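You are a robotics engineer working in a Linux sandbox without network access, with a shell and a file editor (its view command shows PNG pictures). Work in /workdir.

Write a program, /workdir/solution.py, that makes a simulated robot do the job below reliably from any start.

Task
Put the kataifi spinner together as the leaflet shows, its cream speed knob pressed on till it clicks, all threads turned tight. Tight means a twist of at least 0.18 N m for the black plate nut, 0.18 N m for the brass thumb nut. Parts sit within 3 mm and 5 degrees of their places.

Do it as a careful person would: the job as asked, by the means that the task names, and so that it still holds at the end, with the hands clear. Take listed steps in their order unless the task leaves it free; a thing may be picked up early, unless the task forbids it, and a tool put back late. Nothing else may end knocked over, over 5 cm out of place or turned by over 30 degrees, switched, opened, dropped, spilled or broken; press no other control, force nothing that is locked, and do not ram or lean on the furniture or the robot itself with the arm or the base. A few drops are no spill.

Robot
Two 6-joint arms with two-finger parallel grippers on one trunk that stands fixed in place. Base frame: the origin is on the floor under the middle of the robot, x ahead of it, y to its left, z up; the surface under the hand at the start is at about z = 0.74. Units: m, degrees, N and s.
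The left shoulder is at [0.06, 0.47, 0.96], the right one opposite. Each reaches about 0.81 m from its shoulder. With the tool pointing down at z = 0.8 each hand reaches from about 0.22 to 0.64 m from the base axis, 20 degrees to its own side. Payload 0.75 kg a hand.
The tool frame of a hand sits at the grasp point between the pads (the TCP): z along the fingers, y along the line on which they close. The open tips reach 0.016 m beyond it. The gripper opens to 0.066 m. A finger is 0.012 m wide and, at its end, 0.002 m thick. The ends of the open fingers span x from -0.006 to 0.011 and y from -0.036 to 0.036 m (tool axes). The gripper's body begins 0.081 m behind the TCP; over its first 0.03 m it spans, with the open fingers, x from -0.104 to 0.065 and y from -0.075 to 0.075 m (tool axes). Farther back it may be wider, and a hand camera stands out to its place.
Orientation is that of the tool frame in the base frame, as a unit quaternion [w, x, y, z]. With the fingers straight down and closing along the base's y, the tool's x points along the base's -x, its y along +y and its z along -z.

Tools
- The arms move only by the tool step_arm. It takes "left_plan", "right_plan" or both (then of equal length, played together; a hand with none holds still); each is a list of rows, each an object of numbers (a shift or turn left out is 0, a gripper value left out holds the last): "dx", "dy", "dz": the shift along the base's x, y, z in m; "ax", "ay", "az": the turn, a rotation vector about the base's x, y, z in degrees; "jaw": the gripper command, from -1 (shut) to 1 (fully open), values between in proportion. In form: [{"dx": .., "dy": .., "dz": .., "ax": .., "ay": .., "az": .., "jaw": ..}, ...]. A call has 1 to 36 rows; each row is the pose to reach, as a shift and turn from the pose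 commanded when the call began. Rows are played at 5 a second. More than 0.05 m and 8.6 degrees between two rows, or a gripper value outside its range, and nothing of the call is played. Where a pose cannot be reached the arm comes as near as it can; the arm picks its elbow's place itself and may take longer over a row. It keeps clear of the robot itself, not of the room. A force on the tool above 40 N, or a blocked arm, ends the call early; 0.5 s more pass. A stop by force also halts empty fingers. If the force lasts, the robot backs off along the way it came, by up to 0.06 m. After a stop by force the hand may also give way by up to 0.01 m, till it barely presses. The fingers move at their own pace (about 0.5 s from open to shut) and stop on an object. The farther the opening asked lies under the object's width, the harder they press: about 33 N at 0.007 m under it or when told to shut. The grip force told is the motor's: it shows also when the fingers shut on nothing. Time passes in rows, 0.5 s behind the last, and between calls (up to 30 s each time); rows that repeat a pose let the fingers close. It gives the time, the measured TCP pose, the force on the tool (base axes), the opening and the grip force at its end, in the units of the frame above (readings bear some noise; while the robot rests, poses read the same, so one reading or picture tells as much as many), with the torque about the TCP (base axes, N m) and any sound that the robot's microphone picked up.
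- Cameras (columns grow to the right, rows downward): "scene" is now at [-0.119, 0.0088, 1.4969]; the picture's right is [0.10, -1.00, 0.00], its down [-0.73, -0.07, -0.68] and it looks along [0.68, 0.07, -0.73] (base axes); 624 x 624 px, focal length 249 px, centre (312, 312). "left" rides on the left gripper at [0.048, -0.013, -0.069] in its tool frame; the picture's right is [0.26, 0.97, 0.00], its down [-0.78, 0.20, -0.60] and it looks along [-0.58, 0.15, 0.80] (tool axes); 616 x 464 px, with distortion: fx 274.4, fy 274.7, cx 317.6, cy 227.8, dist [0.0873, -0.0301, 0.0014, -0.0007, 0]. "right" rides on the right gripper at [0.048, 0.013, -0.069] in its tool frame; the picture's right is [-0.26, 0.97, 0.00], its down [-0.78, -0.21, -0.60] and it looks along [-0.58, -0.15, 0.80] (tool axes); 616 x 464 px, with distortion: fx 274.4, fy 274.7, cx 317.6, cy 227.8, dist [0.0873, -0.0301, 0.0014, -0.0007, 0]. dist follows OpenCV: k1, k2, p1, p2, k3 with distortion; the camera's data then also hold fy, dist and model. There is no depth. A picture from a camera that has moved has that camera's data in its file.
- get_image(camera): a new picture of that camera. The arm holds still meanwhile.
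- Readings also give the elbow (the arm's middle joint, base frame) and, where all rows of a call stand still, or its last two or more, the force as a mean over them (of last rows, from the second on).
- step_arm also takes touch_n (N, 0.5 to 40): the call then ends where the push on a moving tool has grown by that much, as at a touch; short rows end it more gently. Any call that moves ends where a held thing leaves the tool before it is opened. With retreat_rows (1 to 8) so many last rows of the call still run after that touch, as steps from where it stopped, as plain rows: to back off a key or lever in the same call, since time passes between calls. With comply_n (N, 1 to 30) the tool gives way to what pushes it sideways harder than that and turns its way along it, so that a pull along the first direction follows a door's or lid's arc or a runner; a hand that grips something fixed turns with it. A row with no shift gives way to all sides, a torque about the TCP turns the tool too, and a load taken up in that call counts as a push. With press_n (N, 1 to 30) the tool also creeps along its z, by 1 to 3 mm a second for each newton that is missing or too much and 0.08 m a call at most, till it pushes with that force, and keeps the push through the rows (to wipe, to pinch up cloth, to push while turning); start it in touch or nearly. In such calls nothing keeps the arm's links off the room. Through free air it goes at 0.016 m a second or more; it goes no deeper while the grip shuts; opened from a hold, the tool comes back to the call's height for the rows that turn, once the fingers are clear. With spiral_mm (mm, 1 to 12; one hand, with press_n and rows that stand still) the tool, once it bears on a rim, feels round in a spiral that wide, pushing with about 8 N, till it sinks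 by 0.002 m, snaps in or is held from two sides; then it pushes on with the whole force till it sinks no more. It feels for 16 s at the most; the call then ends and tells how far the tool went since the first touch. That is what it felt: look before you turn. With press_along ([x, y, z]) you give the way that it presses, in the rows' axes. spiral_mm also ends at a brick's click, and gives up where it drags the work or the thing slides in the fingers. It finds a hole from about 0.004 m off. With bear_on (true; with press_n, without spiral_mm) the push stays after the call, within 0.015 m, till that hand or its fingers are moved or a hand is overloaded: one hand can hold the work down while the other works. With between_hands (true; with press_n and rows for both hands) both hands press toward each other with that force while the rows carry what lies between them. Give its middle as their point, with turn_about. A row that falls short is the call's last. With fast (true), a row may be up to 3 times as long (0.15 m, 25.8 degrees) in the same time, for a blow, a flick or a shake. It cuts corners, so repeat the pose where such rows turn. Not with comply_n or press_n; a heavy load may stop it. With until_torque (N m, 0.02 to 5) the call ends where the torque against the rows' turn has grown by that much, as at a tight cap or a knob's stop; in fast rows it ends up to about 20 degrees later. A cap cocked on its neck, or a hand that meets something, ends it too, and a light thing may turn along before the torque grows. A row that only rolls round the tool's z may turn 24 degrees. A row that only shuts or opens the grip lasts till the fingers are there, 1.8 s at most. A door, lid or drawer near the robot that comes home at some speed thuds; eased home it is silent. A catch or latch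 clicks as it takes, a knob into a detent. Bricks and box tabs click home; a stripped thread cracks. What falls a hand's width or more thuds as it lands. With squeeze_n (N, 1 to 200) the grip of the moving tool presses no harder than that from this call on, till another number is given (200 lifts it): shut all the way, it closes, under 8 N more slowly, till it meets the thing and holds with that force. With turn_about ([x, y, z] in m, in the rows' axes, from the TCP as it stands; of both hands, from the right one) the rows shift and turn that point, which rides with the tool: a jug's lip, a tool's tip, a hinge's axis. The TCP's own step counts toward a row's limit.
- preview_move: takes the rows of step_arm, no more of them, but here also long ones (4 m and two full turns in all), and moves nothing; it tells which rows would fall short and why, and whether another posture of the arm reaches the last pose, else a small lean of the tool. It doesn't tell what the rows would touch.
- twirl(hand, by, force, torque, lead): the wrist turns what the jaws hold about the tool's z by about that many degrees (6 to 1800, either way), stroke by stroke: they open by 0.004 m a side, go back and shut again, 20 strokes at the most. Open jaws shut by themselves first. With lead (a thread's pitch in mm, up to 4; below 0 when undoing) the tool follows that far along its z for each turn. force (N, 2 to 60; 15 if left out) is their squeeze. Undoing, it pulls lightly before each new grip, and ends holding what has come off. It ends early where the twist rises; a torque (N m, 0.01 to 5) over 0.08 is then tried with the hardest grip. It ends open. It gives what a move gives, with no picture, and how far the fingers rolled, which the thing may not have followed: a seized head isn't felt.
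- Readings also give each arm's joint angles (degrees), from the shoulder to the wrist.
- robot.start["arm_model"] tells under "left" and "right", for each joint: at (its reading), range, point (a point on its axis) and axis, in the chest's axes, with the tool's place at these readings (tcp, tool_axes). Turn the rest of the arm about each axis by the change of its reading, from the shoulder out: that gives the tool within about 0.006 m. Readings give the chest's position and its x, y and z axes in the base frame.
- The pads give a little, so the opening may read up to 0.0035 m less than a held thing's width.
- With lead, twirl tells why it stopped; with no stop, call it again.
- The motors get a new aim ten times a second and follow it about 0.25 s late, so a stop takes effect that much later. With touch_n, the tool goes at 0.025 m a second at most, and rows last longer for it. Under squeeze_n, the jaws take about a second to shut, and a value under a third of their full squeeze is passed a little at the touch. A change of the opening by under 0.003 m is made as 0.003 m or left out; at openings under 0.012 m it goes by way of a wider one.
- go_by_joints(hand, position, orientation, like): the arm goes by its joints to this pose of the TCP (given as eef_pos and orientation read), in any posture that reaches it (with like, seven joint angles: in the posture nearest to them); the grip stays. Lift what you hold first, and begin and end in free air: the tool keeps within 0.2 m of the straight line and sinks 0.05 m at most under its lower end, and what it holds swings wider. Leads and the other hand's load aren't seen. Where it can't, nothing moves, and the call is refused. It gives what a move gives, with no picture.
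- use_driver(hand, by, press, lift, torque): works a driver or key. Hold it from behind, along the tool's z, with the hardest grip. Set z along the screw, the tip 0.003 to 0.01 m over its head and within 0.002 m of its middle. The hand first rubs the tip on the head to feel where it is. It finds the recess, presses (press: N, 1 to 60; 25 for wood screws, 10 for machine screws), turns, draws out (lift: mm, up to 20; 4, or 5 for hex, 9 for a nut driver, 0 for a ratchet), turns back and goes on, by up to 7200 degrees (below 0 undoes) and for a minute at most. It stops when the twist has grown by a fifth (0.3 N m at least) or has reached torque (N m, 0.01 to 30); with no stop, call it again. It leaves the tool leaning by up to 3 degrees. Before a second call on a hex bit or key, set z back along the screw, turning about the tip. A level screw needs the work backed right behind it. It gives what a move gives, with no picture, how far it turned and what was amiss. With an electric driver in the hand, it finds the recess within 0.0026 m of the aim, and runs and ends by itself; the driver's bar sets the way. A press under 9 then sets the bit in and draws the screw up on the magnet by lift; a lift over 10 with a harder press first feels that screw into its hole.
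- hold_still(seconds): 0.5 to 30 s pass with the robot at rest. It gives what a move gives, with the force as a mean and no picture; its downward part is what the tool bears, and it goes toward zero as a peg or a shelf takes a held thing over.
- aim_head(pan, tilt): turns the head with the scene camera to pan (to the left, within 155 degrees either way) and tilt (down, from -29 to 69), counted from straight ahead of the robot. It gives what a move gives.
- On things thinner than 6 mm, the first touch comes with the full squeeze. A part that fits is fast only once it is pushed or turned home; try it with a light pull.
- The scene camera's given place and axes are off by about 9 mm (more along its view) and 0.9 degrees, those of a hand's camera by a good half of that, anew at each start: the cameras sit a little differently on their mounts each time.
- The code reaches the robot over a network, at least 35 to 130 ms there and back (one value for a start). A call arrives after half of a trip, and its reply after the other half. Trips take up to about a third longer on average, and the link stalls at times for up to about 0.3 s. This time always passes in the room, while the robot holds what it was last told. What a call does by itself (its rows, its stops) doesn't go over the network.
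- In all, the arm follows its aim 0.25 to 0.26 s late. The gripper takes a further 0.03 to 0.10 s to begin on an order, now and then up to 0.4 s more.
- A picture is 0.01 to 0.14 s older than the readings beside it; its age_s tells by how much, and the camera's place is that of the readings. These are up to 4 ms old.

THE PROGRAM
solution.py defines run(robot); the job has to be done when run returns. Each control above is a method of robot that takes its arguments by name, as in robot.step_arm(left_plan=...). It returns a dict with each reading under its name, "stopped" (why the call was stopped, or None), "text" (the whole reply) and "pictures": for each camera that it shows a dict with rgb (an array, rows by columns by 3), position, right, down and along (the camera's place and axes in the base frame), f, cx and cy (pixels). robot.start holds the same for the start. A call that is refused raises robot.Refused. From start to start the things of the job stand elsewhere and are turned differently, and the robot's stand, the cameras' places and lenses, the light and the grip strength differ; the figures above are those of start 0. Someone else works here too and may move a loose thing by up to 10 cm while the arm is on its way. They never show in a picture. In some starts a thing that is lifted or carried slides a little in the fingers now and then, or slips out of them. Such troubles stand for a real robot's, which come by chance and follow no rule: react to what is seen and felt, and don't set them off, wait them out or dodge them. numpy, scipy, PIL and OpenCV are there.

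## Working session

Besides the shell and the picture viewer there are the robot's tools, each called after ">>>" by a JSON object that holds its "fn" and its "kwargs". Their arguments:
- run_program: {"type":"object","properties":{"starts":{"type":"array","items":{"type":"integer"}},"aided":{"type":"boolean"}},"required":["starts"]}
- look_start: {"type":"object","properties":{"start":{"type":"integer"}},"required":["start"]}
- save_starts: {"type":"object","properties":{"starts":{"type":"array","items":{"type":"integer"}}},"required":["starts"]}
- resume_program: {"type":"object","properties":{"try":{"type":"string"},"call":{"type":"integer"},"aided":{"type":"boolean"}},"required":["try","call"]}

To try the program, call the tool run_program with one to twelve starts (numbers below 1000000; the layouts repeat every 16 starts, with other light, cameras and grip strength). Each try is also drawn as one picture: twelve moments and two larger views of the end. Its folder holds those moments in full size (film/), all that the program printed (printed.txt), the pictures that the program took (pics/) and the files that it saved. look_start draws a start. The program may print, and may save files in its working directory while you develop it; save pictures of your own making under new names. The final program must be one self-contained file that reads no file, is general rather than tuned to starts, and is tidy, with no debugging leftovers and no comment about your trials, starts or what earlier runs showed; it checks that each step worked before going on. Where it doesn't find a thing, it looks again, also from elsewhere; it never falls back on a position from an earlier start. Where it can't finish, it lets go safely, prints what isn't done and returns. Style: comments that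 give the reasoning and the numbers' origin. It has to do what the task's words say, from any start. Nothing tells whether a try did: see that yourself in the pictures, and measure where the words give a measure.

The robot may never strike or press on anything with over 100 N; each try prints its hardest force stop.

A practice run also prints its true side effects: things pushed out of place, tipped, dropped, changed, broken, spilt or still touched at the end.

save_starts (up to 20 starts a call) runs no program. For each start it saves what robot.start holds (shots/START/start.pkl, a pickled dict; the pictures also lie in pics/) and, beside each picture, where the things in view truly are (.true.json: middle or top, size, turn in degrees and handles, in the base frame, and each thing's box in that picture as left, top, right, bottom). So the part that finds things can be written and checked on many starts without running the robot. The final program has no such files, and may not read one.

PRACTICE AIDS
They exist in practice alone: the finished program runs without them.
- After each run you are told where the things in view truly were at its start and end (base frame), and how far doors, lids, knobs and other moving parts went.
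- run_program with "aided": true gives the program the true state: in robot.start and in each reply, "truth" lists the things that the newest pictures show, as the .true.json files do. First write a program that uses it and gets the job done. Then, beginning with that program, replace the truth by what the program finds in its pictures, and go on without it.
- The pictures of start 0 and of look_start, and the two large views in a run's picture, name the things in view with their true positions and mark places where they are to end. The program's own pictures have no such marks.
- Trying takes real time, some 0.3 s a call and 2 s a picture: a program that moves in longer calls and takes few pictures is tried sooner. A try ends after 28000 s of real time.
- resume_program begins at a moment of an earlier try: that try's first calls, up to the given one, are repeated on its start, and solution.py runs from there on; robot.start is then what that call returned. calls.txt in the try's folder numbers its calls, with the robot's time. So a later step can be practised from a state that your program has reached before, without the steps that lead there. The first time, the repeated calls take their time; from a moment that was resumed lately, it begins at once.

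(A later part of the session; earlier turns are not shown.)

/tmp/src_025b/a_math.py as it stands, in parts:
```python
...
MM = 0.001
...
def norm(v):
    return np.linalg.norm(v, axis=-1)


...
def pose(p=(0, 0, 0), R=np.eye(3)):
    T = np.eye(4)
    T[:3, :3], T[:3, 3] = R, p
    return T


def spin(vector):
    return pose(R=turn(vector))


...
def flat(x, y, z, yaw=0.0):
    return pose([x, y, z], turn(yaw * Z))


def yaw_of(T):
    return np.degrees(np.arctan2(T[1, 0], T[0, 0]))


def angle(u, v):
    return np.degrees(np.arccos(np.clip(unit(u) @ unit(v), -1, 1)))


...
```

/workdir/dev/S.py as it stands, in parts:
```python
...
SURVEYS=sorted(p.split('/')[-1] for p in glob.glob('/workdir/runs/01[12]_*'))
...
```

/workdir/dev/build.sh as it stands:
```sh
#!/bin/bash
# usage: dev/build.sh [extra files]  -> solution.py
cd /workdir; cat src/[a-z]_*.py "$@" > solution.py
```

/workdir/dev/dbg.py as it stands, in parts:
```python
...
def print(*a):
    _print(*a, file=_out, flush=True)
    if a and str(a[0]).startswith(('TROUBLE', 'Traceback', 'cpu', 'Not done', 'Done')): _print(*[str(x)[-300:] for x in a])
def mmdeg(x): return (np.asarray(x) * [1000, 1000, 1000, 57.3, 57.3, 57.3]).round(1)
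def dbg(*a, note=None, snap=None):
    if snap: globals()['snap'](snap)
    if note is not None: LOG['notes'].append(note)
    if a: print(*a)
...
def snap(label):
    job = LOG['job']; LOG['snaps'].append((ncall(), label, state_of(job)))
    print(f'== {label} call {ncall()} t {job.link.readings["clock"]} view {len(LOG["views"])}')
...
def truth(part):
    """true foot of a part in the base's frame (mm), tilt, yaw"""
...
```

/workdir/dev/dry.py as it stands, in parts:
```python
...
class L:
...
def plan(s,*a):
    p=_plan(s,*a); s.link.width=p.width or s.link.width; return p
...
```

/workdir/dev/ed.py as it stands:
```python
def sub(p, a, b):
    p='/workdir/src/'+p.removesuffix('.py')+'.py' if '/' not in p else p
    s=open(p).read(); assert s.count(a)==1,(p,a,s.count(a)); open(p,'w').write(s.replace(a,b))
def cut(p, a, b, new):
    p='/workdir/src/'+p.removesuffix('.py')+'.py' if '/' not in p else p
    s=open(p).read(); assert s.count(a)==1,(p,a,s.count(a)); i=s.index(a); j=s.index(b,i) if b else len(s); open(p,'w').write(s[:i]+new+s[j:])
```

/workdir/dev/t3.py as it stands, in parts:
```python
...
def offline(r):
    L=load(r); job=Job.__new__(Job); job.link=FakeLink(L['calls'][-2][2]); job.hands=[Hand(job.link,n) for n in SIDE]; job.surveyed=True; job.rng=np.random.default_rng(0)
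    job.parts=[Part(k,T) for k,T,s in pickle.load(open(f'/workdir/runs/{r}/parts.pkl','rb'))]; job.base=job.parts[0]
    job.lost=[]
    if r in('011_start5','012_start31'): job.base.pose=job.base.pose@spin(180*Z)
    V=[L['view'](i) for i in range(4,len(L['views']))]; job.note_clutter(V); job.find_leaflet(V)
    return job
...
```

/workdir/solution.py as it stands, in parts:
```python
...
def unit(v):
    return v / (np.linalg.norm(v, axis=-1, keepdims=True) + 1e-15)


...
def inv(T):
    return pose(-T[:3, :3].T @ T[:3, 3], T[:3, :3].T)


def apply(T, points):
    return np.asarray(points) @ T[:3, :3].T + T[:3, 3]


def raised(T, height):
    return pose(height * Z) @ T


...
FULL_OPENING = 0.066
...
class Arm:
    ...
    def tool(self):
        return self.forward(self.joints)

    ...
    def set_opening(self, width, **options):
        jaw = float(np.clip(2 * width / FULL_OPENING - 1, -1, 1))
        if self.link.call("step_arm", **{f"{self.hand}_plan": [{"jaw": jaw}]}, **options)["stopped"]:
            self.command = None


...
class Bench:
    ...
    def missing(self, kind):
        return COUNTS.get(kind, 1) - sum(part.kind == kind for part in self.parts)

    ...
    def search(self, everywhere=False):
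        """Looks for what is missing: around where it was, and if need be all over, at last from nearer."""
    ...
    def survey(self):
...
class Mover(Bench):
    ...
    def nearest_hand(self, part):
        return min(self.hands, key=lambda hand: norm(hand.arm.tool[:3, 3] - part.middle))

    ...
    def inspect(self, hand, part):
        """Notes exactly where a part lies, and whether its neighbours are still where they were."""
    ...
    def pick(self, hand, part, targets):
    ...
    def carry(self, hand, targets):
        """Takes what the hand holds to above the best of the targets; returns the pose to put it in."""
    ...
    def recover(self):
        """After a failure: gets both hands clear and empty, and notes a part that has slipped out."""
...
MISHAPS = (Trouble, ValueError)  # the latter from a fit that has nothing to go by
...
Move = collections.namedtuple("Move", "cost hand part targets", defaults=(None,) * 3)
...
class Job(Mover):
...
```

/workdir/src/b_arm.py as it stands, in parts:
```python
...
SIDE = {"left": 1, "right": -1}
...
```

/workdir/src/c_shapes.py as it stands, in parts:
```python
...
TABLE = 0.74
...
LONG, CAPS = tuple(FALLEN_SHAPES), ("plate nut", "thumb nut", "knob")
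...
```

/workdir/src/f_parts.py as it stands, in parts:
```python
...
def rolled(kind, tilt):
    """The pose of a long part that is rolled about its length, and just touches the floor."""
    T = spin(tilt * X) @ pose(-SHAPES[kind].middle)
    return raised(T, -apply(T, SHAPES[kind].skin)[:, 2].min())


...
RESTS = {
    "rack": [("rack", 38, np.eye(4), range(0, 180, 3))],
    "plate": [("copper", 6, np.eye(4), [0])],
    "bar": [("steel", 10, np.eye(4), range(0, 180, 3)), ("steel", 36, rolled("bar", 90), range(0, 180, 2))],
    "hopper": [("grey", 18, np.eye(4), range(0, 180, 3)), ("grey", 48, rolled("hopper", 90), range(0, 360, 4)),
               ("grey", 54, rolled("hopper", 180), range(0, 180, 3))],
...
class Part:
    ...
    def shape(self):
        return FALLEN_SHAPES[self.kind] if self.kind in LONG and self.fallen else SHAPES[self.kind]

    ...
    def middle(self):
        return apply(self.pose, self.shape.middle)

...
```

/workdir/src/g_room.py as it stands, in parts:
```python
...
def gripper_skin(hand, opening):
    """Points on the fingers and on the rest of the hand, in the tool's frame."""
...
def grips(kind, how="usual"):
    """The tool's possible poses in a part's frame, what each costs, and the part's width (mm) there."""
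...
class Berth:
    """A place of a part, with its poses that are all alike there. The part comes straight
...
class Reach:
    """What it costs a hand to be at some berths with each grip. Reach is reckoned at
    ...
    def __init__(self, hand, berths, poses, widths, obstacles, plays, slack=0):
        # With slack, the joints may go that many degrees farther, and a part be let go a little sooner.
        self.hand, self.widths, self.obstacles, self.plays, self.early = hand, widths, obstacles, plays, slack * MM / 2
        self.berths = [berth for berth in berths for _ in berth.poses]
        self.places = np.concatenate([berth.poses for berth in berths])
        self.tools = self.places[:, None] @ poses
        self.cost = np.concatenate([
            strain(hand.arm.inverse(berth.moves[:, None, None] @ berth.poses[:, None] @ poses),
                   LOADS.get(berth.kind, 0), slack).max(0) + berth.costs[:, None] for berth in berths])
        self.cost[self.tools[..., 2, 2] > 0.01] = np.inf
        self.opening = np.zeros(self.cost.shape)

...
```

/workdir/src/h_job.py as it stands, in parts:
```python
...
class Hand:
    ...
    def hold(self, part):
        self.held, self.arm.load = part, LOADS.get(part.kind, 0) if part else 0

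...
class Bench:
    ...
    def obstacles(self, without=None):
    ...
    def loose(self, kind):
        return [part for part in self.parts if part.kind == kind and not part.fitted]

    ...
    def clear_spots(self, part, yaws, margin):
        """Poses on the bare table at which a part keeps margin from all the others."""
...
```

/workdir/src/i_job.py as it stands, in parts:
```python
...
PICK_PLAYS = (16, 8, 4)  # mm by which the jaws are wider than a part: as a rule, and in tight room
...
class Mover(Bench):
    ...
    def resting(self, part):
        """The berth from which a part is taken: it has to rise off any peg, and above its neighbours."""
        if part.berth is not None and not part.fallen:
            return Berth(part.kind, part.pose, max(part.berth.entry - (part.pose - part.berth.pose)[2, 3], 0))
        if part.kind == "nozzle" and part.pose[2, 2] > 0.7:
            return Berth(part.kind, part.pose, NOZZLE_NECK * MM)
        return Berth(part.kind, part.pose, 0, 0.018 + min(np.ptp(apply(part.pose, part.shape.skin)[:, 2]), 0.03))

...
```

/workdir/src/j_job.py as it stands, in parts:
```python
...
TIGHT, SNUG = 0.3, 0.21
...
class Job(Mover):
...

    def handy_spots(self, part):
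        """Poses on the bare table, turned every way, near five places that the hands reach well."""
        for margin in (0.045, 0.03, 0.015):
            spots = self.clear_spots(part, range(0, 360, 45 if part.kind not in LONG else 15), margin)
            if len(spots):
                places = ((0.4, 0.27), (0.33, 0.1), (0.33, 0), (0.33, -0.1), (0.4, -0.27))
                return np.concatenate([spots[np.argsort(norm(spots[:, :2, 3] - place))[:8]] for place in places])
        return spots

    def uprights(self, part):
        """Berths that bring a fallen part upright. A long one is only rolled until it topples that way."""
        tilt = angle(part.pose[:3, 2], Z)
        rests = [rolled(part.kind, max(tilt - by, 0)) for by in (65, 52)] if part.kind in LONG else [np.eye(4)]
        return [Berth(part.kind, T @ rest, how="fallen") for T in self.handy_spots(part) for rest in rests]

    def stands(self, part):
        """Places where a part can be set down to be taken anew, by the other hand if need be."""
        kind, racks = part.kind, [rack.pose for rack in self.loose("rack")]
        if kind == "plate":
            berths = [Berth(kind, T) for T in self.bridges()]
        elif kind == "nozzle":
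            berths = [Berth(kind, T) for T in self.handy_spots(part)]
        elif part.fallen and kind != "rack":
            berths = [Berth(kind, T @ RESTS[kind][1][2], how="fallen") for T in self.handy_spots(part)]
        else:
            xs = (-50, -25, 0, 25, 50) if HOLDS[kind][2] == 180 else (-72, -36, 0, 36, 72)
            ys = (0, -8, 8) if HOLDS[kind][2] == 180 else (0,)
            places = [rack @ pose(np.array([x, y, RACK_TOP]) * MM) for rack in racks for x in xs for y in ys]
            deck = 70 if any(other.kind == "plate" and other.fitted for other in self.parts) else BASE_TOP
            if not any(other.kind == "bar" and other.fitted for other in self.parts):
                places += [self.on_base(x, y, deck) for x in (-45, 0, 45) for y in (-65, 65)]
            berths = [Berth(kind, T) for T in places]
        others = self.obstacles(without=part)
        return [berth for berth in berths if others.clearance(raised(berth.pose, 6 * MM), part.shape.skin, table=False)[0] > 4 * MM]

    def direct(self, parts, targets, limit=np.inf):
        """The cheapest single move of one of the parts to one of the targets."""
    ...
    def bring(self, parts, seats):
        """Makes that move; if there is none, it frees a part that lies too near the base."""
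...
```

```bash
cd /workdir/dev; export OMP_NUM_THREADS=1; tail -2 /tmp/d2.txt | cut -c1-300; cat > t22.py <<'E'
# dry run of setting fallen parts upright: t22.py idx...
import sys; A=sys.argv[1:]; sys.argv=sys.argv[:1]
from dry import *
import dry
rng=np.random.default_rng(1)
for n in A:
    job=t3.offline(SURVEYS[int(n)]); job.link=L(); job.link.job=job; job.hands=[Hand(job.link,x) for x in SIDE]; job.lost=[]; out=[]
    for kind,tilt in [('hub',90),('plate nut',90),('plate nut',180),('thumb nut',90),('thumb nut',180),('knob',180),('sleeve',90),('bar',90),('hopper',90),('hopper',180),('lid',137),('lid',180)]:
        part=job.loose(kind)[0]; keep=part.pose; OUT.clear(); t0=time.time()
        if kind in LONG: part.pose=part.pose@spin(180*rng.integers(2)*Z)@rolled(kind,tilt)
        else: part.pose=part.pose@spin(rng.uniform(0,360)*Z)@(RESTS[kind][1][2] if tilt==90 else pose(2*part.shape.middle)@spin(180*Y))
        try:
            for k in range(5):
                if not part.fallen and part in job.parts: break
                try: job.bring([part],[])
                except Trouble as e: OUT.append(f'<{e}>'); break
                if part not in job.parts:
                    t=angle(part.pose[:3,2],Z); roll=np.degrees(np.arctan2(part.pose[2,1],part.pose[2,2])); nt=0 if t<88 else {'hopper':90,'lid':137}[kind]
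                    part.pose=flat(*part.middle[:2],TABLE,yaw_of(part.pose))@rolled(kind,np.sign(roll)*nt); job.parts.append(part); job.lost=[]
        except Exception: OUT.append(traceback.format_exc()[-500:])
        out.append(f'{kind}{tilt}:{" ".join(OUT)}{"!!" if part.fallen else ""}({time.time()-t0:.0f}s)'); part.pose=keep; part.berth=None
        if part not in job.parts: job.parts.append(part)
        for h in job.hands: h.hold(None)
    print(n,' '.join(out),flush=True)
E
(timeout 500 python t22.py 0 2 > /tmp/d1.txt 2>&1 &); timeout 500 python t22.py 7 11 > /tmp/d3.txt 2>&1; sleep 10; cut -c1-900 /tmp/d1.txt /tmp/d3.txt
```

```text
11 27 huR | plL plR | plL tighten:R160 | slL slL slR | baR | noR noR noL raL noR noR noR raL | hoR | thR tighten:R240 thR thL tighten:L90 | liR | knR press:right0.6/15 | sim 1273 cpu 126
12 28 huL huR | plL plR | plL plR tighten:R160 | slL | baR | noR noL noR noR raL noR noR raL | hoR | thR tighten:R240 thR thL tighten:L80 | liR | knR press:right0.6/15 | sim 1284 cpu 78
```

```bash
cd /workdir/dev; export OMP_NUM_THREADS=1; tail -2 /tmp/d2.txt | cut -c1-300; pkill -f t22.py; sed -i 's/        out.append(f\(.*\)); part.pose=keep/        print(n,f\1,flush=True); part.pose=keep/; /print(n,. ..join(out)/d' t22.py; timeout 200 python t22.py 0 2>&1 | cut -c1-400
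```

```text
13 29 huL | plL | plL tighten:R170 | slL slL slR | baR | noL noL noL noL raL noR noR raL | hoR | thR tighten:R240 thR thL tighten:L240 | liR | knR press:right0.6/15 | sim 1218 cpu 98
14 31 huL | plL | plL tighten:R80 | slL slL slR | baR | noR noR noL noL noR raL noL raL | hoR | thR tighten:R130 thR thL tighten:L130 | liR | knR knL press:left5.7/40 | sim 1288 cpu 100
0 hub90:huL(2s)
0 plate nut90:plL(20s)
0 plate nut180:<found no way to move the plate nut>!!(125s)
0 thumb nut90:thR(6s)
```

```bash
cd /workdir/dev; export OMP_NUM_THREADS=1; cat > e4.py <<'E'
from ed import *
sub('g_room','''        self.cost[self.tools[..., 2, 2] > 0.01] = np.inf
''','''        body = gripper_skin(hand.name, 0)[1]
        lowest = (self.tools[..., 2, :3] @ body[ConvexHull(body).vertices].T).min(-1) + self.tools[..., 2, 3]
        self.cost[(self.tools[..., 2, 2] > 0.01) | (lowest + self.early < TABLE + 4 * MM)] = np.inf
''')
cut('j_job','    def handy_spots','    def stands','''    def handy_spots(self, part, step):
        """Poses on the bare table, at turns step apart, near five places that the hands reach well."""
        yaws, places = range(0, 360, step), ((0.4, 0.27), (0.33, 0.1), (0.33, 0), (0.33, -0.1), (0.4, -0.27))
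        for margin in (0.045, 0.03, 0.015):
            spots = self.clear_spots(part, yaws, margin)
            if len(spots):
                return np.concatenate([spots[np.argsort(norm(spots[:, :2, 3] - place))[:len(yaws)]] for place in places])
        return spots

    def uprights(self, part):
        """Berths that bring a fallen part upright. A long one is only rolled until it topples that way."""
        if part.kind not in LONG:
            return [Berth(part.kind, T, how="fallen") for T in self.handy_spots(part, 360)]
        rests = [rolled(part.kind, max(angle(part.pose[:3, 2], Z) - by, 0)) for by in (65, 52)]
        return [Berth(part.kind, T @ rest, how="fallen") for T in self.handy_spots(part, 15) for rest in rests]

''')
sub('j_job','[Berth(kind, T) for T in self.handy_spots(part)]','[Berth(kind, T) for T in self.handy_spots(part, 45)]')
sub('j_job','''how="fallen") for T in self.handy_spots(part)]''','''how="fallen") for T in self.handy_spots(part, 30) if kind not in LONG]''')
E
python e4.py; cat > /tmp/t.py <<'E'
import sys; sys.argv=sys.argv[:1]; sys.path.insert(0,'.')
from dry import *
job=t3.offline(SURVEYS[0]); job.link=L(); job.link.job=job; job.hands=[Hand(job.link,x) for x in SIDE]; job.lost=[]
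part=job.loose('plate nut')[0]; part.pose=part.pose@pose(2*part.shape.middle)@spin(180*Y); print(part.middle)
seats=job.uprights(part); st=job.stands(part); print(len(seats),len(st))
t0=time.time()
print([[round(job.plan(h,part,s,seats).cost,1) for h in job.hands] for s in st[:24]],time.time()-t0)
print([round(job.direct([part],[s]).cost,1) for s in st[:24]],time.time()-t0)
g=grips('plate nut','fallen'); leans=np.arange(-175,181,5)
for src in (job.resting(part),st[0],seats[0]):
    r=Reach(job.hands[0],[src],g.poses,g.widths,job.obstacles(without=part),PICK_PLAYS); print(leans[np.isfinite(r.cost.min(0))])
E
python /tmp/t.py
```

```text
[0.38 0.52 0.75]
5 60
[[np.float64(8.1), inf], [np.float64(10.4), inf], [inf, inf], [inf, inf], [inf, inf], [inf, inf], [inf, inf], [inf, inf], [inf, inf], [inf, inf], [np.float64(7.2), inf], [inf, inf], [np.float64(8.1), inf], [np.float64(10.4), inf], [inf, inf], [inf, inf], [inf, inf], [inf, inf], [np.float64(7.2), inf], [inf, inf], [inf, inf], [inf, inf], [inf, inf], [inf, inf]] 1.367983102798462
[inf, inf, np.float64(6.3), np.float64(5.6), inf, inf, np.float64(4.3), np.float64(4.4), np.float64(7.0), inf, np.float64(6.4), inf, inf, inf, np.float64(4.4), inf, np.float64(4.3), np.float64(5.6), np.float64(6.4), np.float64(5.1), np.float64(7.0), inf, np.float64(6.3), np.float64(6.1)] 2.723337411880493
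[-175 -170 -165 -160 -155 -150 -145 -140 -135 -130  140  145  150  155  160  165  170  175  180]
[-135 -130 -125 -120 -115 -110 -105 -100  -95  -90  -85  -80  -75  -70  -65  -60  -55  -50  -45  -40   45   50   55   60   65   70   75   80   85   90   95  100  105
  110  115  120  125  130  135  140  145]
[-40 -35 -30 -25 -20 -15 -10  -5   0   5  10  15  20  25  30  35  40  45  50]
```

```bash
cd /workdir/dev; export OMP_NUM_THREADS=1; (timeout 400 python t22.py 0 2 > /tmp/d1.txt 2>&1 &); timeout 400 python t22.py 7 11 > /tmp/d3.txt 2>&1; sleep 5; cut -c1-200 /tmp/d1.txt /tmp/d3.txt | tr '\n' ';'
```

```text
0 hub90:huL(0s);0 plate nut90:plL(5s);0 plate nut180:plL plL(10s);0 thumb nut90:thR(1s);0 thumb nut180:thR thR(9s);0 knob180:knR knR(11s);0 sleeve90:slL(1s);0 bar90:baR(4s);0 hopper90:hoR(5s);0 hopper180:hoR hoR(8s);0 lid137:hoR liR(28s);0 lid180:thR <found no way to move the lid>!!(27s);2 hub90:huL(1s);2 plate nut90:plL plL(7s);2 plate nut180:plL plL(8s);2 thumb nut90:thR(4s);2 thumb nut180:thR thR(9s);2 knob180:knR knR(29s);2 sleeve90:slL(1s);2 bar90:baR(7s);2 hopper90:hoR(7s);2 hopper180:hoR hoR(12s);2 lid137:liR(7s);2 lid180:<found no way to move the lid>!!(11s);7 hub90:huL huL(5s);7 plate nut90:plL(0s);7 plate nut180:plL plL(7s);7 thumb nut90:thR(1s);7 thumb nut180:thR thL(15s);7 knob180:knR knL(13s);7 sleeve90:slL(1s);7 bar90:baR(13s);7 hopper90:hoR(9s);7 hopper180:hoR hoR(19s);7 lid137:liR(8s);7 lid180:hoR <found no way to move the lid>!!(29s);11 hub90:huL(2s);11 plate nut90:plL plL(4s);11 plate nut180:plL plL(7s);11 thumb nut90:thR(3s);11 thumb nut180:thR thR(13s);11 knob180:knR knR(19s);11 sleeve90:slL(1s);11 bar90:baR(8s);11 hopper90:hoR(6s);11 hopper180:hoR <found no way to move the hopper>!!(15s);11 lid137:hoR thR <found no way to move the lid>!!(40s);11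 lid180:<found no way to move the lid>!!(10s);
```

```bash
cd /workdir/dev; export OMP_NUM_THREADS=1; cat > e5.py <<'E'
from ed import *
sub('j_job','''        rests = [rolled(part.kind, max(angle(part.pose[:3, 2], Z) - by, 0)) for by in (65, 52)]
''','''        tilt = angle(part.pose[:3, 2], Z)
        # It is let go a little above the table, which leaves room for the finger under it.
        rests = [raised(rolled(part.kind, max(tilt - by, 0)), 5 * MM) for by in ((65, 55) if tilt < 160 else (55, 45))]
''')
E
python e5.py; cat > drop.py <<'E'


def dev_run(robot):
    job = Job(robot); job.survey(); job.search(everywhere=True); snap('surveyed')
    seed = int(job.base.pose[0, 3] * 1e7); rng = np.random.default_rng(seed)
    kinds = list(rng.permutation(['thumb nut', 'plate nut', 'knob']))[:2] + list(rng.permutation(['bar', 'hopper', 'lid']))[:2] + [rng.choice(['hub', 'nozzle', 'sleeve', 'nozzle', 'plate'])]
    for kind in map(str, kinds):
        try:
            job.failures = 0; job.recover(); move = Move(np.inf)
            for attempt in range(6):
                parts = [p for p in job.loose(kind)]; part = parts[rng.integers(len(parts))]
                if kind in ('nozzle', 'plate') or (kind in LONG and (rng.random() < .5 or attempt > 2)):
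                    toward = unit((job.base.pose[:3, 3] - part.middle) * [1, 1, 0])
                    berths = [Berth(kind, pose(toward * rng.uniform(.03, .09) + rng.normal(0, .015, 3) * [1, 1, 0] + .075 * Z) @ pose(part.middle) @ spin(rng.normal(0, [5, 5, 20])) @ pose(-part.middle) @ part.pose, rise=.005) for _ in range(3)]; how = 'level'
                else:
                    tilt = rng.uniform(55, 85) if kind in LONG else rng.uniform(60, 125)
                    rest = rolled(kind, tilt) if kind in LONG else raised(spin(tilt * Y) @ pose(-part.shape.middle), .02)
                    berths = [Berth(kind, raised(T @ rest, .05), rise=.005, how='fallen') for T in job.handy_spots(part, 30)[::3]]; how = f'tilt {tilt:.0f}'
                move = job.direct([part], berths)
                if move.part: break
            if not move.part: print('NO DROP', kind); continue
            job.pick(move.hand, part, berths); job.carry(move.hand, berths)
            move.hand.arm.set_opening(FULL_OPENING); job.lost.append(move.hand.arm.tool[:2, 3]); move.hand.hold(None)
            print('DROPPED', kind, how); snap('dropped ' + kind)
        except MISHAPS as e:
            print('DROP FAILED', kind, e); continue
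        upset, t0 = True, job.link.readings['clock']
        for k in range(9):
            try:
                if upset: job.recover(); upset = False
                if job.lost: job.search()
                elif job.missing(kind) > 0:
                    job.search(everywhere=True)
                    if job.missing(kind) > 0: print('RESULT', kind, how, 'NOT FOUND'); break
                else:
                    part = [p for p in job.parts if p.kind == kind][-1]
                    if part.fallen: job.bring([part], [])
                    else:
                        job.inspect(job.nearest_hand(part), part)
                        print('RESULT', kind, how, 'tilt', round(angle(part.pose[:3, 2], Z)), (apply(inv(job.base.pose), part.middle) / MM).round(), truth(part)[:44], 'steps', k, 't', round(job.link.readings['clock'] - t0)); break
            except MISHAPS as e:
                job.failures += 1; upset = True; dbg('TROUBLE', e, '' if isinstance(e, Trouble) else _tb.format_exc(), snap='trouble')
        else: print('RESULT', kind, how, 'GAVE UP')
E
sed -i "s/startswith(('TROUBLE', 'Traceback', 'cpu'/startswith(('Traceback', 'cpu'/" dbg.py; ./build.sh dev/dbg.py dev/drop.py; python -c "import ast;ast.parse(open('/workdir/solution.py').read())"
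```

```text
(no output)
```

>>> {"fn": "run_program", "kwargs": {"starts": [2,3,5,7,10,12], "aided": true}}

```text
start 2: the program ran to its end; ended at 1035 s after 732 calls; force stops 0; side effects: none; picture: runs/026_start2/film.png
truly, at the start (base frame, m): spinner base middle [0.505, 0.1, 0.815], turned -90.0 degrees; black drive hub middle [0.349, 0.382, 0.747], turned 36.0 degrees; copper hot plate middle [0.576, 0.459, 0.751], turned -83.0 degrees; spacer sleeve middle [0.359, 0.543, 0.771], turned 164.0 degrees; spacer sleeve middle [0.394, 0.457, 0.771], turned -107.0 degrees; brass nozzle middle [0.363, 0.293, 0.745], turned 146.0 degrees; brass nozzle middle [0.437, 0.31, 0.746], turned -106.0 degrees; brass nozzle middle [0.318, -0.225, 0.746], turned 127.0 degrees; brass nozzle middle [0.324, -0.04, 0.746], turned 127.0 degrees; brass nozzle middle [0.293, 0.166, 0.745], turned 1.0 degrees; brass nozzle middle [0.275, 0.05, 0.745], turned -98.0 degrees; nozzle bar middle [0.49, -0.121, 0.745], turned 2.0 degrees; white batter hopper middle [0.54, -0.204, 0.768], turned 0.0 degrees; hopper lid middle [0.522, -0.289, 0.754], turned -4.0 degrees; black plate nut middle [0.378, 0.604, 0.749], turned -128.0 degrees; brass thumb nut middle [0.329, -0.399, 0.752], turned 102.0 degrees
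truly, at the end (base frame, m): spinner base middle [0.505, 0.1, 0.815], turned -90.0 degrees; black drive hub middle [0.349, 0.382, 0.747], turned 36.0 degrees; copper hot plate middle [0.576, 0.459, 0.751], turned -83.0 degrees; spacer sleeve middle [0.359, 0.543, 0.771], turned 164.0 degrees; spacer sleeve middle [0.394, 0.457, 0.771], turned -107.0 degrees; brass nozzle middle [0.363, 0.293, 0.745], turned 146.0 degrees; brass nozzle middle [0.437, 0.31, 0.746], turned -106.0 degrees; brass nozzle middle [0.318, -0.225, 0.746], turned 127.0 degrees; brass nozzle middle [0.324, -0.04, 0.746], turned 127.0 degrees; brass nozzle middle [0.293, 0.166, 0.745], turned 1.0 degrees; brass nozzle middle [0.275, 0.05, 0.745], turned -98.0 degrees; nozzle bar middle [0.49, -0.121, 0.745], turned 2.0 degrees; white batter hopper middle [0.538, -0.419, 0.768], turned -10.0 degrees; hopper lid middle [0.521, -0.22, 0.755], turned 0.0 degrees; black plate nut middle [0.378, 0.604, 0.749], turned -128.0 degrees; brass thumb nut middle [0.363, -0.321, 0.752], turned 135.0 degrees
cpu 121 pictures 184

start 3: the program ran to its end; ended at 816 s after 573 calls; force stops 0; side effects: none; picture: runs/026_start3/film.png
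truly, at the start (base frame, m): spinner base middle [0.527, -0.105, 0.815], turned -87.0 degrees; black drive hub middle [0.323, 0.102, 0.747], turned -71.0 degrees; copper hot plate middle [0.531, 0.204, 0.751], turned -86.0 degrees; spacer sleeve middle [0.345, 0.333, 0.771], turned 178.0 degrees; spacer sleeve middle [0.304, 0.355, 0.771], turned -99.0 degrees; brass nozzle middle [0.351, 0.239, 0.745], turned -3.0 degrees; brass nozzle middle [0.3, -0.04, 0.746], turned 6.0 degrees; brass nozzle middle [0.301, 0.044, 0.746], turned 126.0 degrees; brass nozzle middle [0.286, -0.141, 0.745], turned -95.0 degrees; brass nozzle middle [0.298, -0.331, 0.745], turned -71.0 degrees; brass nozzle middle [0.311, -0.244, 0.746], turned -73.0 degrees; nozzle bar middle [0.495, -0.325, 0.745], turned 0.0 degrees; white batter hopper middle [0.613, -0.391, 0.768], turned 1.0 degrees; hopper lid middle [0.631, -0.563, 0.754], turned -37.0 degrees; black plate nut middle [0.299, 0.174, 0.749], turned 100.0 degrees; brass thumb nut middle [0.349, -0.61, 0.752], turned -86.0 degrees
truly, at the end (base frame, m): spinner base middle [0.527, -0.105, 0.815], turned -87.0 degrees; black drive hub middle [0.323, 0.102, 0.747], turned -71.0 degrees; copper hot plate middle [0.561, 0.265, 0.751], turned -86.0 degrees; spacer sleeve middle [0.345, 0.333, 0.771], turned 178.0 degrees; spacer sleeve middle [0.304, 0.355, 0.771], turned -99.0 degrees; brass nozzle middle [0.351, 0.239, 0.745], turned -3.0 degrees; brass nozzle middle [0.3, -0.04, 0.746], turned 6.0 degrees; brass nozzle middle [0.301, 0.044, 0.746], turned 126.0 degrees; brass nozzle middle [0.286, -0.141, 0.745], turned -95.0 degrees; brass nozzle middle [0.298, -0.331, 0.745], turned -71.0 degrees; brass nozzle middle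 [0.311, -0.244, 0.746], turned -73.0 degrees; nozzle bar middle [0.528, -0.214, 0.795], turned -23.0 degrees; white batter hopper middle [0.613, -0.391, 0.768], turned 1.0 degrees; hopper lid middle [0.565, -0.49, 0.754], turned 0.0 degrees; black plate nut middle [0.424, 0.335, 0.749], turned 146.0 degrees; brass thumb nut middle [0.349, -0.61, 0.752], turned -86.0 degrees
cpu 75 pictures 159

start 5: the program ran to its end; ended at 622 s after 476 calls; force stops 0; side effects: none; picture: runs/026_start5/film.png
truly, at the start (base frame, m): spinner base middle [0.48, -0.021, 0.815], turned 86.0 degrees; black drive hub middle [0.296, 0.182, 0.747], turned -111.0 degrees; copper hot plate middle [0.553, 0.318, 0.751], turned 56.0 degrees; spacer sleeve middle [0.304, 0.363, 0.771], turned -85.0 degrees; spacer sleeve middle [0.374, 0.309, 0.771], turned -141.0 degrees; brass nozzle middle [0.335, -0.126, 0.745], turned -165.0 degrees; brass nozzle middle [0.318, -0.175, 0.746], turned 86.0 degrees; brass nozzle middle [0.259, 0.113, 0.746], turned 131.0 degrees; brass nozzle middle [0.364, -0.009, 0.745], turned 175.0 degrees; brass nozzle middle [0.334, 0.025, 0.745], turned 133.0 degrees; brass nozzle middle [0.249, -0.002, 0.746], turned 176.0 degrees; nozzle bar middle [0.445, -0.275, 0.745], turned 0.0 degrees; white batter hopper middle [0.464, -0.34, 0.768], turned 2.0 degrees; hopper lid middle [0.48, -0.479, 0.754], turned 171.0 degrees; black plate nut middle [0.262, 0.293, 0.749], turned -60.0 degrees; brass thumb nut middle [0.315, -0.437, 0.752], turned -124.0 degrees
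truly, at the end (base frame, m): spinner base middle [0.48, -0.021, 0.815], turned 86.0 degrees; black drive hub middle [0.279, 0.224, 0.747], turned 59.0 degrees; copper hot plate middle [0.553, 0.318, 0.751], turned 56.0 degrees; spacer sleeve middle [0.304, 0.363, 0.771], turned -85.0 degrees; spacer sleeve middle [0.374, 0.309, 0.771], turned -141.0 degrees; brass nozzle middle [0.335, -0.126, 0.745], turned -165.0 degrees; brass nozzle middle [0.318, -0.175, 0.746], turned 86.0 degrees; brass nozzle middle [0.259, 0.113, 0.746], turned 131.0 degrees; brass nozzle middle [0.364, -0.009, 0.745], turned 175.0 degrees; brass nozzle middle [0.334, 0.025, 0.745], turned 133.0 degrees; brass nozzle middle [0.249, -0.002, 0.746], turned 176.0 degrees; nozzle bar middle [0.445, -0.275, 0.745], turned 0.0 degrees; white batter hopper middle [0.464, -0.34, 0.768], turned 2.0 degrees; hopper lid middle [0.473, -0.426, 0.754], turned 4.0 degrees; black plate nut middle [0.381, 0.22, 0.749], turned -177.0 degrees; brass thumb nut middle [0.315, -0.437, 0.752], turned -124.0 degrees
cpu 58 pictures 120

start 7: the program ran to its end; ended at 569 s after 431 calls; force stops 0; side effects: none; picture: runs/026_start7/film.png
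truly, at the start (base frame, m): spinner base middle [0.51, -0.124, 0.815], turned -90.0 degrees; black drive hub middle [0.372, 0.126, 0.747], turned -56.0 degrees; copper hot plate middle [0.566, 0.262, 0.751], turned -70.0 degrees; spacer sleeve middle [0.374, 0.312, 0.771], turned -118.0 degrees; spacer sleeve middle [0.378, 0.402, 0.771], turned -127.0 degrees; brass nozzle middle [0.393, 0.045, 0.746], turned 129.0 degrees; brass nozzle middle [0.295, 0.155, 0.746], turned 83.0 degrees; brass nozzle middle [0.293, 0.084, 0.746], turned -123.0 degrees; brass nozzle middle [0.374, -0.187, 0.746], turned 174.0 degrees; brass nozzle middle [0.284, -0.021, 0.745], turned 104.0 degrees; brass nozzle middle [0.32, -0.403, 0.746], turned 116.0 degrees; nozzle bar middle [0.495, -0.325, 0.745], turned 0.0 degrees; white batter hopper middle [0.519, -0.392, 0.768], turned 1.0 degrees; hopper lid middle [0.564, -0.551, 0.754], turned 83.0 degrees; black plate nut middle [0.337, 0.217, 0.749], turned -100.0 degrees; brass thumb nut middle [0.479, -0.478, 0.752], turned -36.0 degrees
truly, at the end (base frame, m): spinner base middle [0.51, -0.124, 0.815], turned -90.0 degrees; black drive hub middle [0.372, 0.126, 0.747], turned -56.0 degrees; copper hot plate middle [0.564, 0.228, 0.751], turned -65.0 degrees; spacer sleeve middle [0.374, 0.312, 0.771], turned -118.0 degrees; spacer sleeve middle [0.378, 0.402, 0.771], turned -127.0 degrees; brass nozzle middle [0.393, 0.045, 0.746], turned 129.0 degrees; brass nozzle middle [0.295, 0.155, 0.746], turned 83.0 degrees; brass nozzle middle [0.293, 0.084, 0.746], turned -123.0 degrees; brass nozzle middle [0.284, -0.021, 0.745], turned 104.0 degrees; brass nozzle middle [0.32, -0.403, 0.746], turned 116.0 degrees; nozzle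 bar middle [0.495, -0.325, 0.745], turned 0.0 degrees; white batter hopper middle [0.519, -0.392, 0.768], turned 1.0 degrees; hopper lid middle [0.486, -0.561, 0.754], turned -144.0 degrees; black plate nut middle [0.39, 0.195, 0.749], turned 91.0 degrees; brass thumb nut middle [0.271, -0.305, 0.752], turned 26.0 degrees; brass thumb nut middle [0.342, -0.512, 0.752], turned 50.0 degrees
cpu 61 pictures 120

start 10: the program ran to its end; ended at 1292 s after 927 calls; force stops 0; side effects: none; picture: runs/026_start10/film.png
truly, at the start (base frame, m): spinner base middle [0.517, 0.005, 0.815], turned -88.0 degrees; black drive hub middle [0.329, 0.188, 0.747], turned -94.0 degrees; copper hot plate middle [0.571, 0.349, 0.751], turned -173.0 degrees; spacer sleeve middle [0.317, 0.433, 0.771], turned -178.0 degrees; spacer sleeve middle [0.38, 0.251, 0.771], turned -109.0 degrees; brass nozzle middle [0.383, 0.192, 0.746], turned 180.0 degrees; brass nozzle middle [0.364, 0.379, 0.746], turned -21.0 degrees; brass nozzle middle [0.34, -0.159, 0.746], turned 52.0 degrees; brass nozzle middle [0.291, 0.123, 0.745], turned 121.0 degrees; brass nozzle middle [0.373, -0.022, 0.745], turned -14.0 degrees; brass nozzle middle [0.288, -0.084, 0.746], turned -171.0 degrees; nozzle bar middle [0.495, -0.225, 0.745], turned 0.0 degrees; white batter hopper middle [0.594, -0.303, 0.768], turned 2.0 degrees; hopper lid middle [0.526, -0.45, 0.754], turned -50.0 degrees; black plate nut middle [0.327, 0.282, 0.749], turned -71.0 degrees; brass thumb nut middle [0.386, -0.323, 0.752], turned -55.0 degrees
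truly, at the end (base frame, m): spinner base middle [0.517, 0.005, 0.815], turned -88.0 degrees; black drive hub middle [0.329, 0.188, 0.747], turned -94.0 degrees; copper hot plate middle [0.571, 0.349, 0.751], turned -173.0 degrees; spacer sleeve middle [0.317, 0.433, 0.771], turned -178.0 degrees; spacer sleeve middle [0.38, 0.251, 0.771], turned -109.0 degrees; brass nozzle middle [0.378, 0.192, 0.746], turned 177.0 degrees; brass nozzle middle [0.364, 0.379, 0.746], turned -21.0 degrees; brass nozzle middle [0.34, -0.159, 0.746], turned 52.0 degrees; brass nozzle middle [0.375, 0.155, 0.745], turned 164.0 degrees; brass nozzle middle [0.288, -0.084, 0.746], turned -171.0 degrees; nozzle bar middle [0.318, -0.355, 0.745], turned 90.0 degrees; white batter hopper middle [0.606, -0.348, 0.768], turned 119.0 degrees; hopper lid middle [0.5, -0.378, 0.755], turned -59.0 degrees; black plate nut middle [0.327, 0.282, 0.749], turned -71.0 degrees; brass thumb nut middle [0.338, -0.595, 0.752], turned -139.0 degrees; brass thumb nut middle [0.401, -0.501, 0.752], turned -107.0 degrees
cpu 209 pictures 247

start 12: the program ran to its end; ended at 673 s after 498 calls; force stops 0; side effects: none; picture: runs/026_start12/film.png
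truly, at the start (base frame, m): spinner base middle [0.529, -0.113, 0.815], turned -94.0 degrees; black drive hub middle [0.383, 0.161, 0.747], turned -147.0 degrees; copper hot plate middle [0.539, 0.196, 0.751], turned -89.0 degrees; spacer sleeve middle [0.557, 0.36, 0.771], turned 54.0 degrees; spacer sleeve middle [0.417, 0.356, 0.771], turned -48.0 degrees; brass nozzle middle [0.295, 0.194, 0.745], turned 94.0 degrees; brass nozzle middle [0.381, -0.025, 0.745], turned 111.0 degrees; brass nozzle middle [0.335, 0.079, 0.746], turned -42.0 degrees; brass nozzle middle [0.372, -0.135, 0.746], turned -180.0 degrees; brass nozzle middle [0.381, -0.218, 0.745], turned -12.0 degrees; brass nozzle middle [0.327, -0.219, 0.768], turned -86.0 degrees; nozzle bar middle [0.488, -0.33, 0.745], turned 0.0 degrees; white batter hopper middle [0.554, -0.424, 0.768], turned -1.0 degrees; hopper lid middle [0.522, -0.515, 0.754], turned -12.0 degrees; black plate nut middle [0.312, 0.239, 0.749], turned -135.0 degrees; brass thumb nut middle [0.373, -0.573, 0.752], turned -58.0 degrees
truly, at the end (base frame, m): spinner base middle [0.529, -0.113, 0.815], turned -94.0 degrees; black drive hub middle [0.383, 0.161, 0.747], turned -147.0 degrees; copper hot plate middle [0.539, 0.196, 0.751], turned -89.0 degrees; spacer sleeve middle [0.557, 0.36, 0.771], turned 54.0 degrees; spacer sleeve middle [0.417, 0.356, 0.771], turned -48.0 degrees; brass nozzle middle [0.295, 0.194, 0.745], turned 94.0 degrees; brass nozzle middle [0.335, 0.079, 0.746], turned -42.0 degrees; brass nozzle middle [0.372, -0.135, 0.746], turned -180.0 degrees; brass nozzle middle [0.391, -0.198, 0.746], turned -12.0 degrees; brass nozzle middle [0.327, -0.219, 0.768], turned -86.0 degrees; nozzle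 bar middle [0.488, -0.33, 0.745], turned 0.0 degrees; white batter hopper middle [0.76, -0.446, 0.768], turned 96.0 degrees; hopper lid middle [0.515, -0.456, 0.754], turned -22.0 degrees; black plate nut middle [0.312, 0.239, 0.749], turned -135.0 degrees; brass thumb nut middle [0.331, -0.494, 0.752], turned -102.0 degrees; brass thumb nut middle [0.472, -0.608, 0.752], turned 95.0 degrees
cpu 59 pictures 125
```

```bash
cd /workdir; cat > dev/dropsum.sh <<'E'
for r in runs/$1_*; do echo "--$(basename $r)"; grep -h "DROP\|RESULT\|TROUBLE\|EXAMINE\|hunch\|bore\|Traceback" $r/dbg.txt | sed 's/ base \[.*//; s/  */ /g' | cut -c1-135; done
E
bash dev/dropsum.sh 026
```

```text
--026_start10
 bore thumb nut 322 326
DROPPED thumb nut tilt 84
 EXAMINE thumb nut [45, 46] 0.9 60 tilt 90 [ 312.69 -107.75 13.87] TRUE(312,-108,2.0) tilt 90 yaw 28
 bore thumb nut 243 276
RESULT thumb nut tilt 84 tilt 0 [ 355. -153. 12.] TRUE(355,-152,0.0) tilt 0 yaw -155
 bore knob 574 575
DROPPED knob tilt 103
 hunch knob 0.66 [ 0.38 -0.54 0.8 ]
 EXAMINE knob [61, 62] 0.14 9 tilt 90 [ 539.92 -154.24 64.81] T?
 hunch knob 0.61 [ 0.49 -0.54 0.8 ]
 EXAMINE knob [63, 64] 0.29 19 tilt 53 [547.45 -44.61 73.52] T?
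 hunch knob 0.58 [ 0.52 -0.6 0.81]
 EXAMINE knob [81, 82] 0.23 19 tilt 90 [598.61 -18.11 66.62] T?
 hunch knob 0.54 [0.73 0.19 0.78]
 EXAMINE knob [83, 84] 0.35 23 tilt 90 [-182.5 225.56 36.29] T?
 hunch knob 0.61 [ 0.36 -0.24 0.81]
 EXAMINE knob [101, 102] 0.41 32 tilt 67 [ 228.45 -164.89 72.11] T?
 hunch knob 0.53 [ 0.69 -0.19 0.76]
 EXAMINE knob [103, 104] 0.38 25 tilt 24 [199.27 170.67 25.05] T?
 hunch knob 0.65 [ 0.78 -0.12 0.76]
TROUBLE cannot get a look at the knob 
TROUBLE found no way to move the knob 
TROUBLE found no way to move the knob 
TROUBLE found no way to move the knob 
TROUBLE found no way to move the knob 
TROUBLE found no way to move the knob 
RESULT knob tilt 103 GAVE UP
DROPPED lid tilt 80
 hunch lid 0.75 [ 0.49 -0.35 0.75]
 EXAMINE lid [155, 156] 0.9 118 tilt 137 [355.36 -42.2 14.1 ] TRUE(356,-42,1.0) tilt 137 yaw -152
TROUBLE the lid did not come between the fingers 
 hunch lid 0.81 [ 0.51 -0.34 0.77]
 EXAMINE lid [172, 173] 0.8 101 tilt 179 [345.02 -25.86 14.62] TRUE(345,-25,0.0) tilt 180 yaw -149
 EXAMINE lid [192, 193] 0.94 91 tilt 137 [382.67 -31.26 15.01] TRUE(382,-30,1.0) tilt 137 yaw 29
 bore thumb nut 261 261
TROUBLE found no way to move the lid 
RESULT lid tilt 80 GAVE UP
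DROPPED hopper tilt 62
 EXAMINE hopper [225, 226] 0.74 331 tilt 0 [356.42 75.79 28.78] TRUE(356,77,0.0) tilt 0 yaw -153
RESULT hopper tilt 62 tilt 0 [355. 77. 29.] TRUE(356,77,0.0) tilt 0 yaw -153
DROPPED nozzle level
 EXAMINE nozzle [244, 245] 0.83 81 tilt 82 [-155.03 -136.31 5.87] TRUE(-155,-137,-19.0) tilt 82 yaw -108
RESULT nozzle level tilt 82 [-155. -136. 6.] TRUE(-155,-137,-19.0) tilt 82 yaw -108 base steps 1 t 37
--026_start12
 bore knob 513 508
DROPPED knob tilt 66
 EXAMINE knob [45, 46] 0.88 56 tilt 7 [ 363.44 -142.98 13.22] TRUE(365,-143,0.0) tilt 180 yaw 126
 bore knob 23 452
TROUBLE the knob is the other way up 
 bore knob 26 448
 bore knob 482 479
RESULT knob tilt 66 tilt 0 [ 315. -177. 10.] TRUE(316,-175,0.0) tilt 0 yaw 99
 bore thumb nut 237 280
DROPPED thumb nut tilt 66
 EXAMINE thumb nut [75, 76] 0.87 54 tilt 5 [ 429.54 -147.2 13.17] TRUE(429,-146,0.0) tilt 180 yaw -6
 bore thumb nut 51 202
TROUBLE the thumb nut is the other way up 
 bore thumb nut 50 204
 bore thumb nut 197 214
RESULT thumb nut tilt 66 tilt 0 [ 393. -172. 12.] TRUE(394,-171,0.0) tilt 0 yaw -8
DROPPED hopper tilt 58
 EXAMINE hopper [97, 98] 0.91 374 tilt 0 [317.15 252.36 27.94] TRUE(316,254,0.0) tilt 0 yaw -170
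RESULT hopper tilt 58 tilt 0 [317. 252. 28.] TRUE(316,254,0.0) tilt 0 yaw -170
DROPPED lid level
 EXAMINE lid [110, 111] 0.97 147 tilt 1 [343.13 7.9 13.76] TRUE(343,10,0.0) tilt 0 yaw 72
RESULT lid level tilt 1 [343. 8. 14.] TRUE(343,10,0.0) tilt 0 yaw 72
DROPPED nozzle level
 EXAMINE nozzle [122, 123] 0.86 83 tilt 82 [ 93.73 -131.1 5.61] TRUE(94,-132,-18.0) tilt 82 yaw 82
RESULT nozzle level tilt 82 [ 94. -131. 6.] TRUE(94,-132,-18.0) tilt 82 yaw 82
--026_start2
 bore knob 636 633
DROPPED knob tilt 102
 EXAMINE knob [46, 47] 0.56 43 tilt 90 [ 384.61 -188.88 15.81] T?
 hunch hopper 0.57 [ 0.49 -0.13 0.79]
 EXAMINE hopper [48, 49] 0.47 140 tilt 83 [236.33 -9.21 73.22] TRUE(290,96,0.0) tilt 0 yaw 89
 hunch hopper 0.47 [ 0.55 -0.2 0.77]
 EXAMINE hopper [50, 51] 0.49 180 tilt 0 [289.89 71.17 28.25] TRUE(290,96,0.0) tilt 0 yaw 89
 EXAMINE hopper [68, 69] 0.92 411 tilt 0 [290.14 96.19 28.51] TRUE(290,96,0.0) tilt 0 yaw 89
 bore knob 55 608
TROUBLE the knob is the other way up 
 bore knob 68 579
 bore knob 569 568
RESULT knob tilt 102 tilt 0 [ 381. -141. 10.] T? steps 6 t 324
 bore thumb nut 267 268
DROPPED thumb nut tilt 81
 EXAMINE knob [100, 101] 0.82 54 tilt 7 [345.37 -99.91 10.55] T?
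 EXAMINE thumb nut [102, 103] 0.84 51 tilt 90 [ 417.83 -130.55 14.5 ] TRUE(418,-132,2.0) tilt 90 yaw 54
 bore thumb nut 273 322
RESULT thumb nut tilt 81 tilt 0 [ 421. -142. 12.] TRUE(421,-142,0.0) tilt 0 yaw -135
DROPPED lid level
 EXAMINE knob [126, 127] 0.88 57 tilt 7 [ 392.13 -132.16 10.63] T?
 hunch lid 0.8 [ 0.51 -0.26 0.77]
 EXAMINE lid [128, 129] 0.85 117 tilt 135 [364.49 -2.26 15.46] TRUE(364,-3,1.0) tilt 137 yaw 66
TROUBLE the lid did not come between the fingers 
 EXAMINE lid [145, 146] 0.89 107 tilt 180 [348.57 3.08 13.7 ] TRUE(349,3,0.0) tilt 180 yaw 81
 hunch lid 0.73 [ 0.52 -0.21 0.75]
 EXAMINE lid [164, 165] 0.88 105 tilt 137 [317.97 20.52 15.49] TRUE(318,19,1.0) tilt 137 yaw 89
TROUBLE the lid did not come between the fingers 
 hunch lid 0.81 [ 0.53 -0.24 0.75]
 EXAMINE lid [175, 176] 0.8 97 tilt 180 [338.99 19.27 13.22] TRUE(339,19,0.0) tilt 180 yaw 93
RESULT lid level GAVE UP
DROP FAILED bar something near the bar has been moved
DROP FAILED hub something near the hub has been moved
--026_start3
 hunch nozzle 0.73 [ 0.29 -0.15 0.8 ]
 EXAMINE nozzle [47, 48] 0.26 25 tilt 35 [ 27.15 -238.33 70.97] TRUE(23,-243,-19.0) tilt 82 yaw -8
 hunch nozzle 0.72 [ 0.31 -0.24 0.77]
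 EXAMINE nozzle [49, 50] 0.28 22 tilt 61 [ 128.98 -224.6 21.2 ] TRUE(128,-223,-18.0) tilt 82 yaw 14
 EXAMINE nozzle [75, 76] 0.78 80 tilt 82 [ -76.45 -223.29 6.17] TRUE(-77,-223,-18.0) tilt 82 yaw 93
 bore knob 482 482
DROPPED knob tilt 120
 EXAMINE knob [93, 94] 0.85 55 tilt 0 [ 434.74 -174.23 8.96] T?
 bore knob 419 419
RESULT knob tilt 120 tilt 0 [ 435. -174. 9.] T? steps 1 t 50
 bore plate nut 173 170
DROPPED plate nut tilt 97
 EXAMINE plate nut [106, 107] 0.84 51 tilt 8 [-374.75 -129.89 9.32] TRUE(-375,-128,0.0) tilt 180 yaw 76
 bore plate nut 27 163
TROUBLE the plate nut is the other way up 
 bore plate nut 30 145
 bore plate nut 163 161
RESULT plate nut tilt 97 tilt 0 [-446. -81. 9.] TRUE(-445,-80,0.0) tilt 0 yaw -127
DROPPED bar level
 EXAMINE bar [136, 137] 0.99 267 tilt 0 [108.49 -4.02 55.02] TRUE(109,-5,50.0) tilt 0 yaw 64
RESULT bar level tilt 0 [109. -4. 55.] TRUE(109,-5,50.0) tilt 0 yaw 64
DROPPED lid tilt 55
 EXAMINE lid [155, 156] 0.95 148 tilt 1 [386.6 19.11 13.28] TRUE(386,18,0.0) tilt 0 yaw 87
RESULT lid tilt 55 tilt 1 [386. 19. 13.] TRUE(386,18,0.0) tilt 0 yaw 87
DROP FAILED plate the plate is not where it was
--026_start5
 bore plate nut 146 148
DROPPED plate nut tilt 110
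 EXAMINE plate nut [46, 47] 0.81 50 tilt 10 [222.03 121.67 10.21] TRUE(222,122,0.0) tilt 180 yaw 155
 bore plate nut 32 151
TROUBLE the plate nut is the other way up 
 bore plate nut 39 146
 bore plate nut 148 148
RESULT plate nut tilt 110 tilt 0 [235. 113. 9.] TRUE(234,116,0.0) tilt 0 yaw 97
 bore thumb nut 264 270
DROPPED thumb nut tilt 68
 EXAMINE thumb nut [76, 77] 0.9 66 tilt 90 [-374.35 217.03 13.83] TRUE(-426,136,0.0) tilt 0 yaw 150
 bore thumb nut 257 260
RESULT thumb nut tilt 68 tilt 0 [-433. 213. 12.] TRUE(-426,136,0.0) tilt 0 yaw 150
DROPPED lid tilt 60
 EXAMINE lid [105, 106] 0.83 129 tilt 0 [-405.99 -19.53 13.74] TRUE(-405,-21,0.0) tilt 0 yaw -82
RESULT lid tilt 60 tilt 0 [-406. -19. 14.] TRUE(-405,-21,0.0) tilt 0 yaw -82
NO DROP bar
DROPPED hub tilt 61
 EXAMINE hub [117, 118] 0.82 112 tilt 3 [230.7 216.22 6.8 ] TRUE(230,218,0.0) tilt 0 yaw -27
RESULT hub tilt 61 tilt 3 [231. 216. 7.] TRUE(230,218,0.0) tilt 0 yaw -27
--026_start7
 bore thumb nut 208 214
DROPPED thumb nut tilt 120
 EXAMINE thumb nut [45, 46] 0.92 69 tilt 90 [ 189.22 -240.27 14.24] TRUE(189,-240,2.0) tilt 90 yaw 90
 bore thumb nut 223 234
RESULT thumb nut tilt 120 tilt 0 [ 181. -239. 12.] TRUE(181,-239,0.0) tilt 0 yaw 116
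 bore plate nut 175 169
DROPPED plate nut tilt 102
 EXAMINE plate nut [69, 70] 0.07 5 tilt 90 [-388.95 -105.46 14.92] TRUE(-319,-120,0.0) tilt 0 yaw -179
TROUBLE the plate nut is not where it was 
 EXAMINE plate nut [85, 86] 0.85 53 tilt 0 [-318.99 -119.63 8.81] TRUE(-319,-120,0.0) tilt 0 yaw -179
 bore plate nut 140 150
RESULT plate nut tilt 102 tilt 0 [-319. -120. 9.] TRUE(-319,-120,0.0) tilt 0 yaw -179
NO DROP bar
DROPPED lid tilt 68
 EXAMINE lid [104, 105] 0.72 117 tilt 2 [436.91 -24.7 13.64] TRUE(437,-24,0.0) tilt 0 yaw -54
RESULT lid tilt 68 tilt 2 [438. -25. 14.] TRUE(437,-24,0.0) tilt 0 yaw -54
DROPPED plate level
 EXAMINE plate [117, 118] 0.85 169 tilt 0 [-351.42 54.86 11.72] TRUE(-352,54,0.0) tilt 0 yaw 25
RESULT plate level tilt 0 [-351. 55. 12.] TRUE(-352,54,0.0) tilt 0 yaw 25
```

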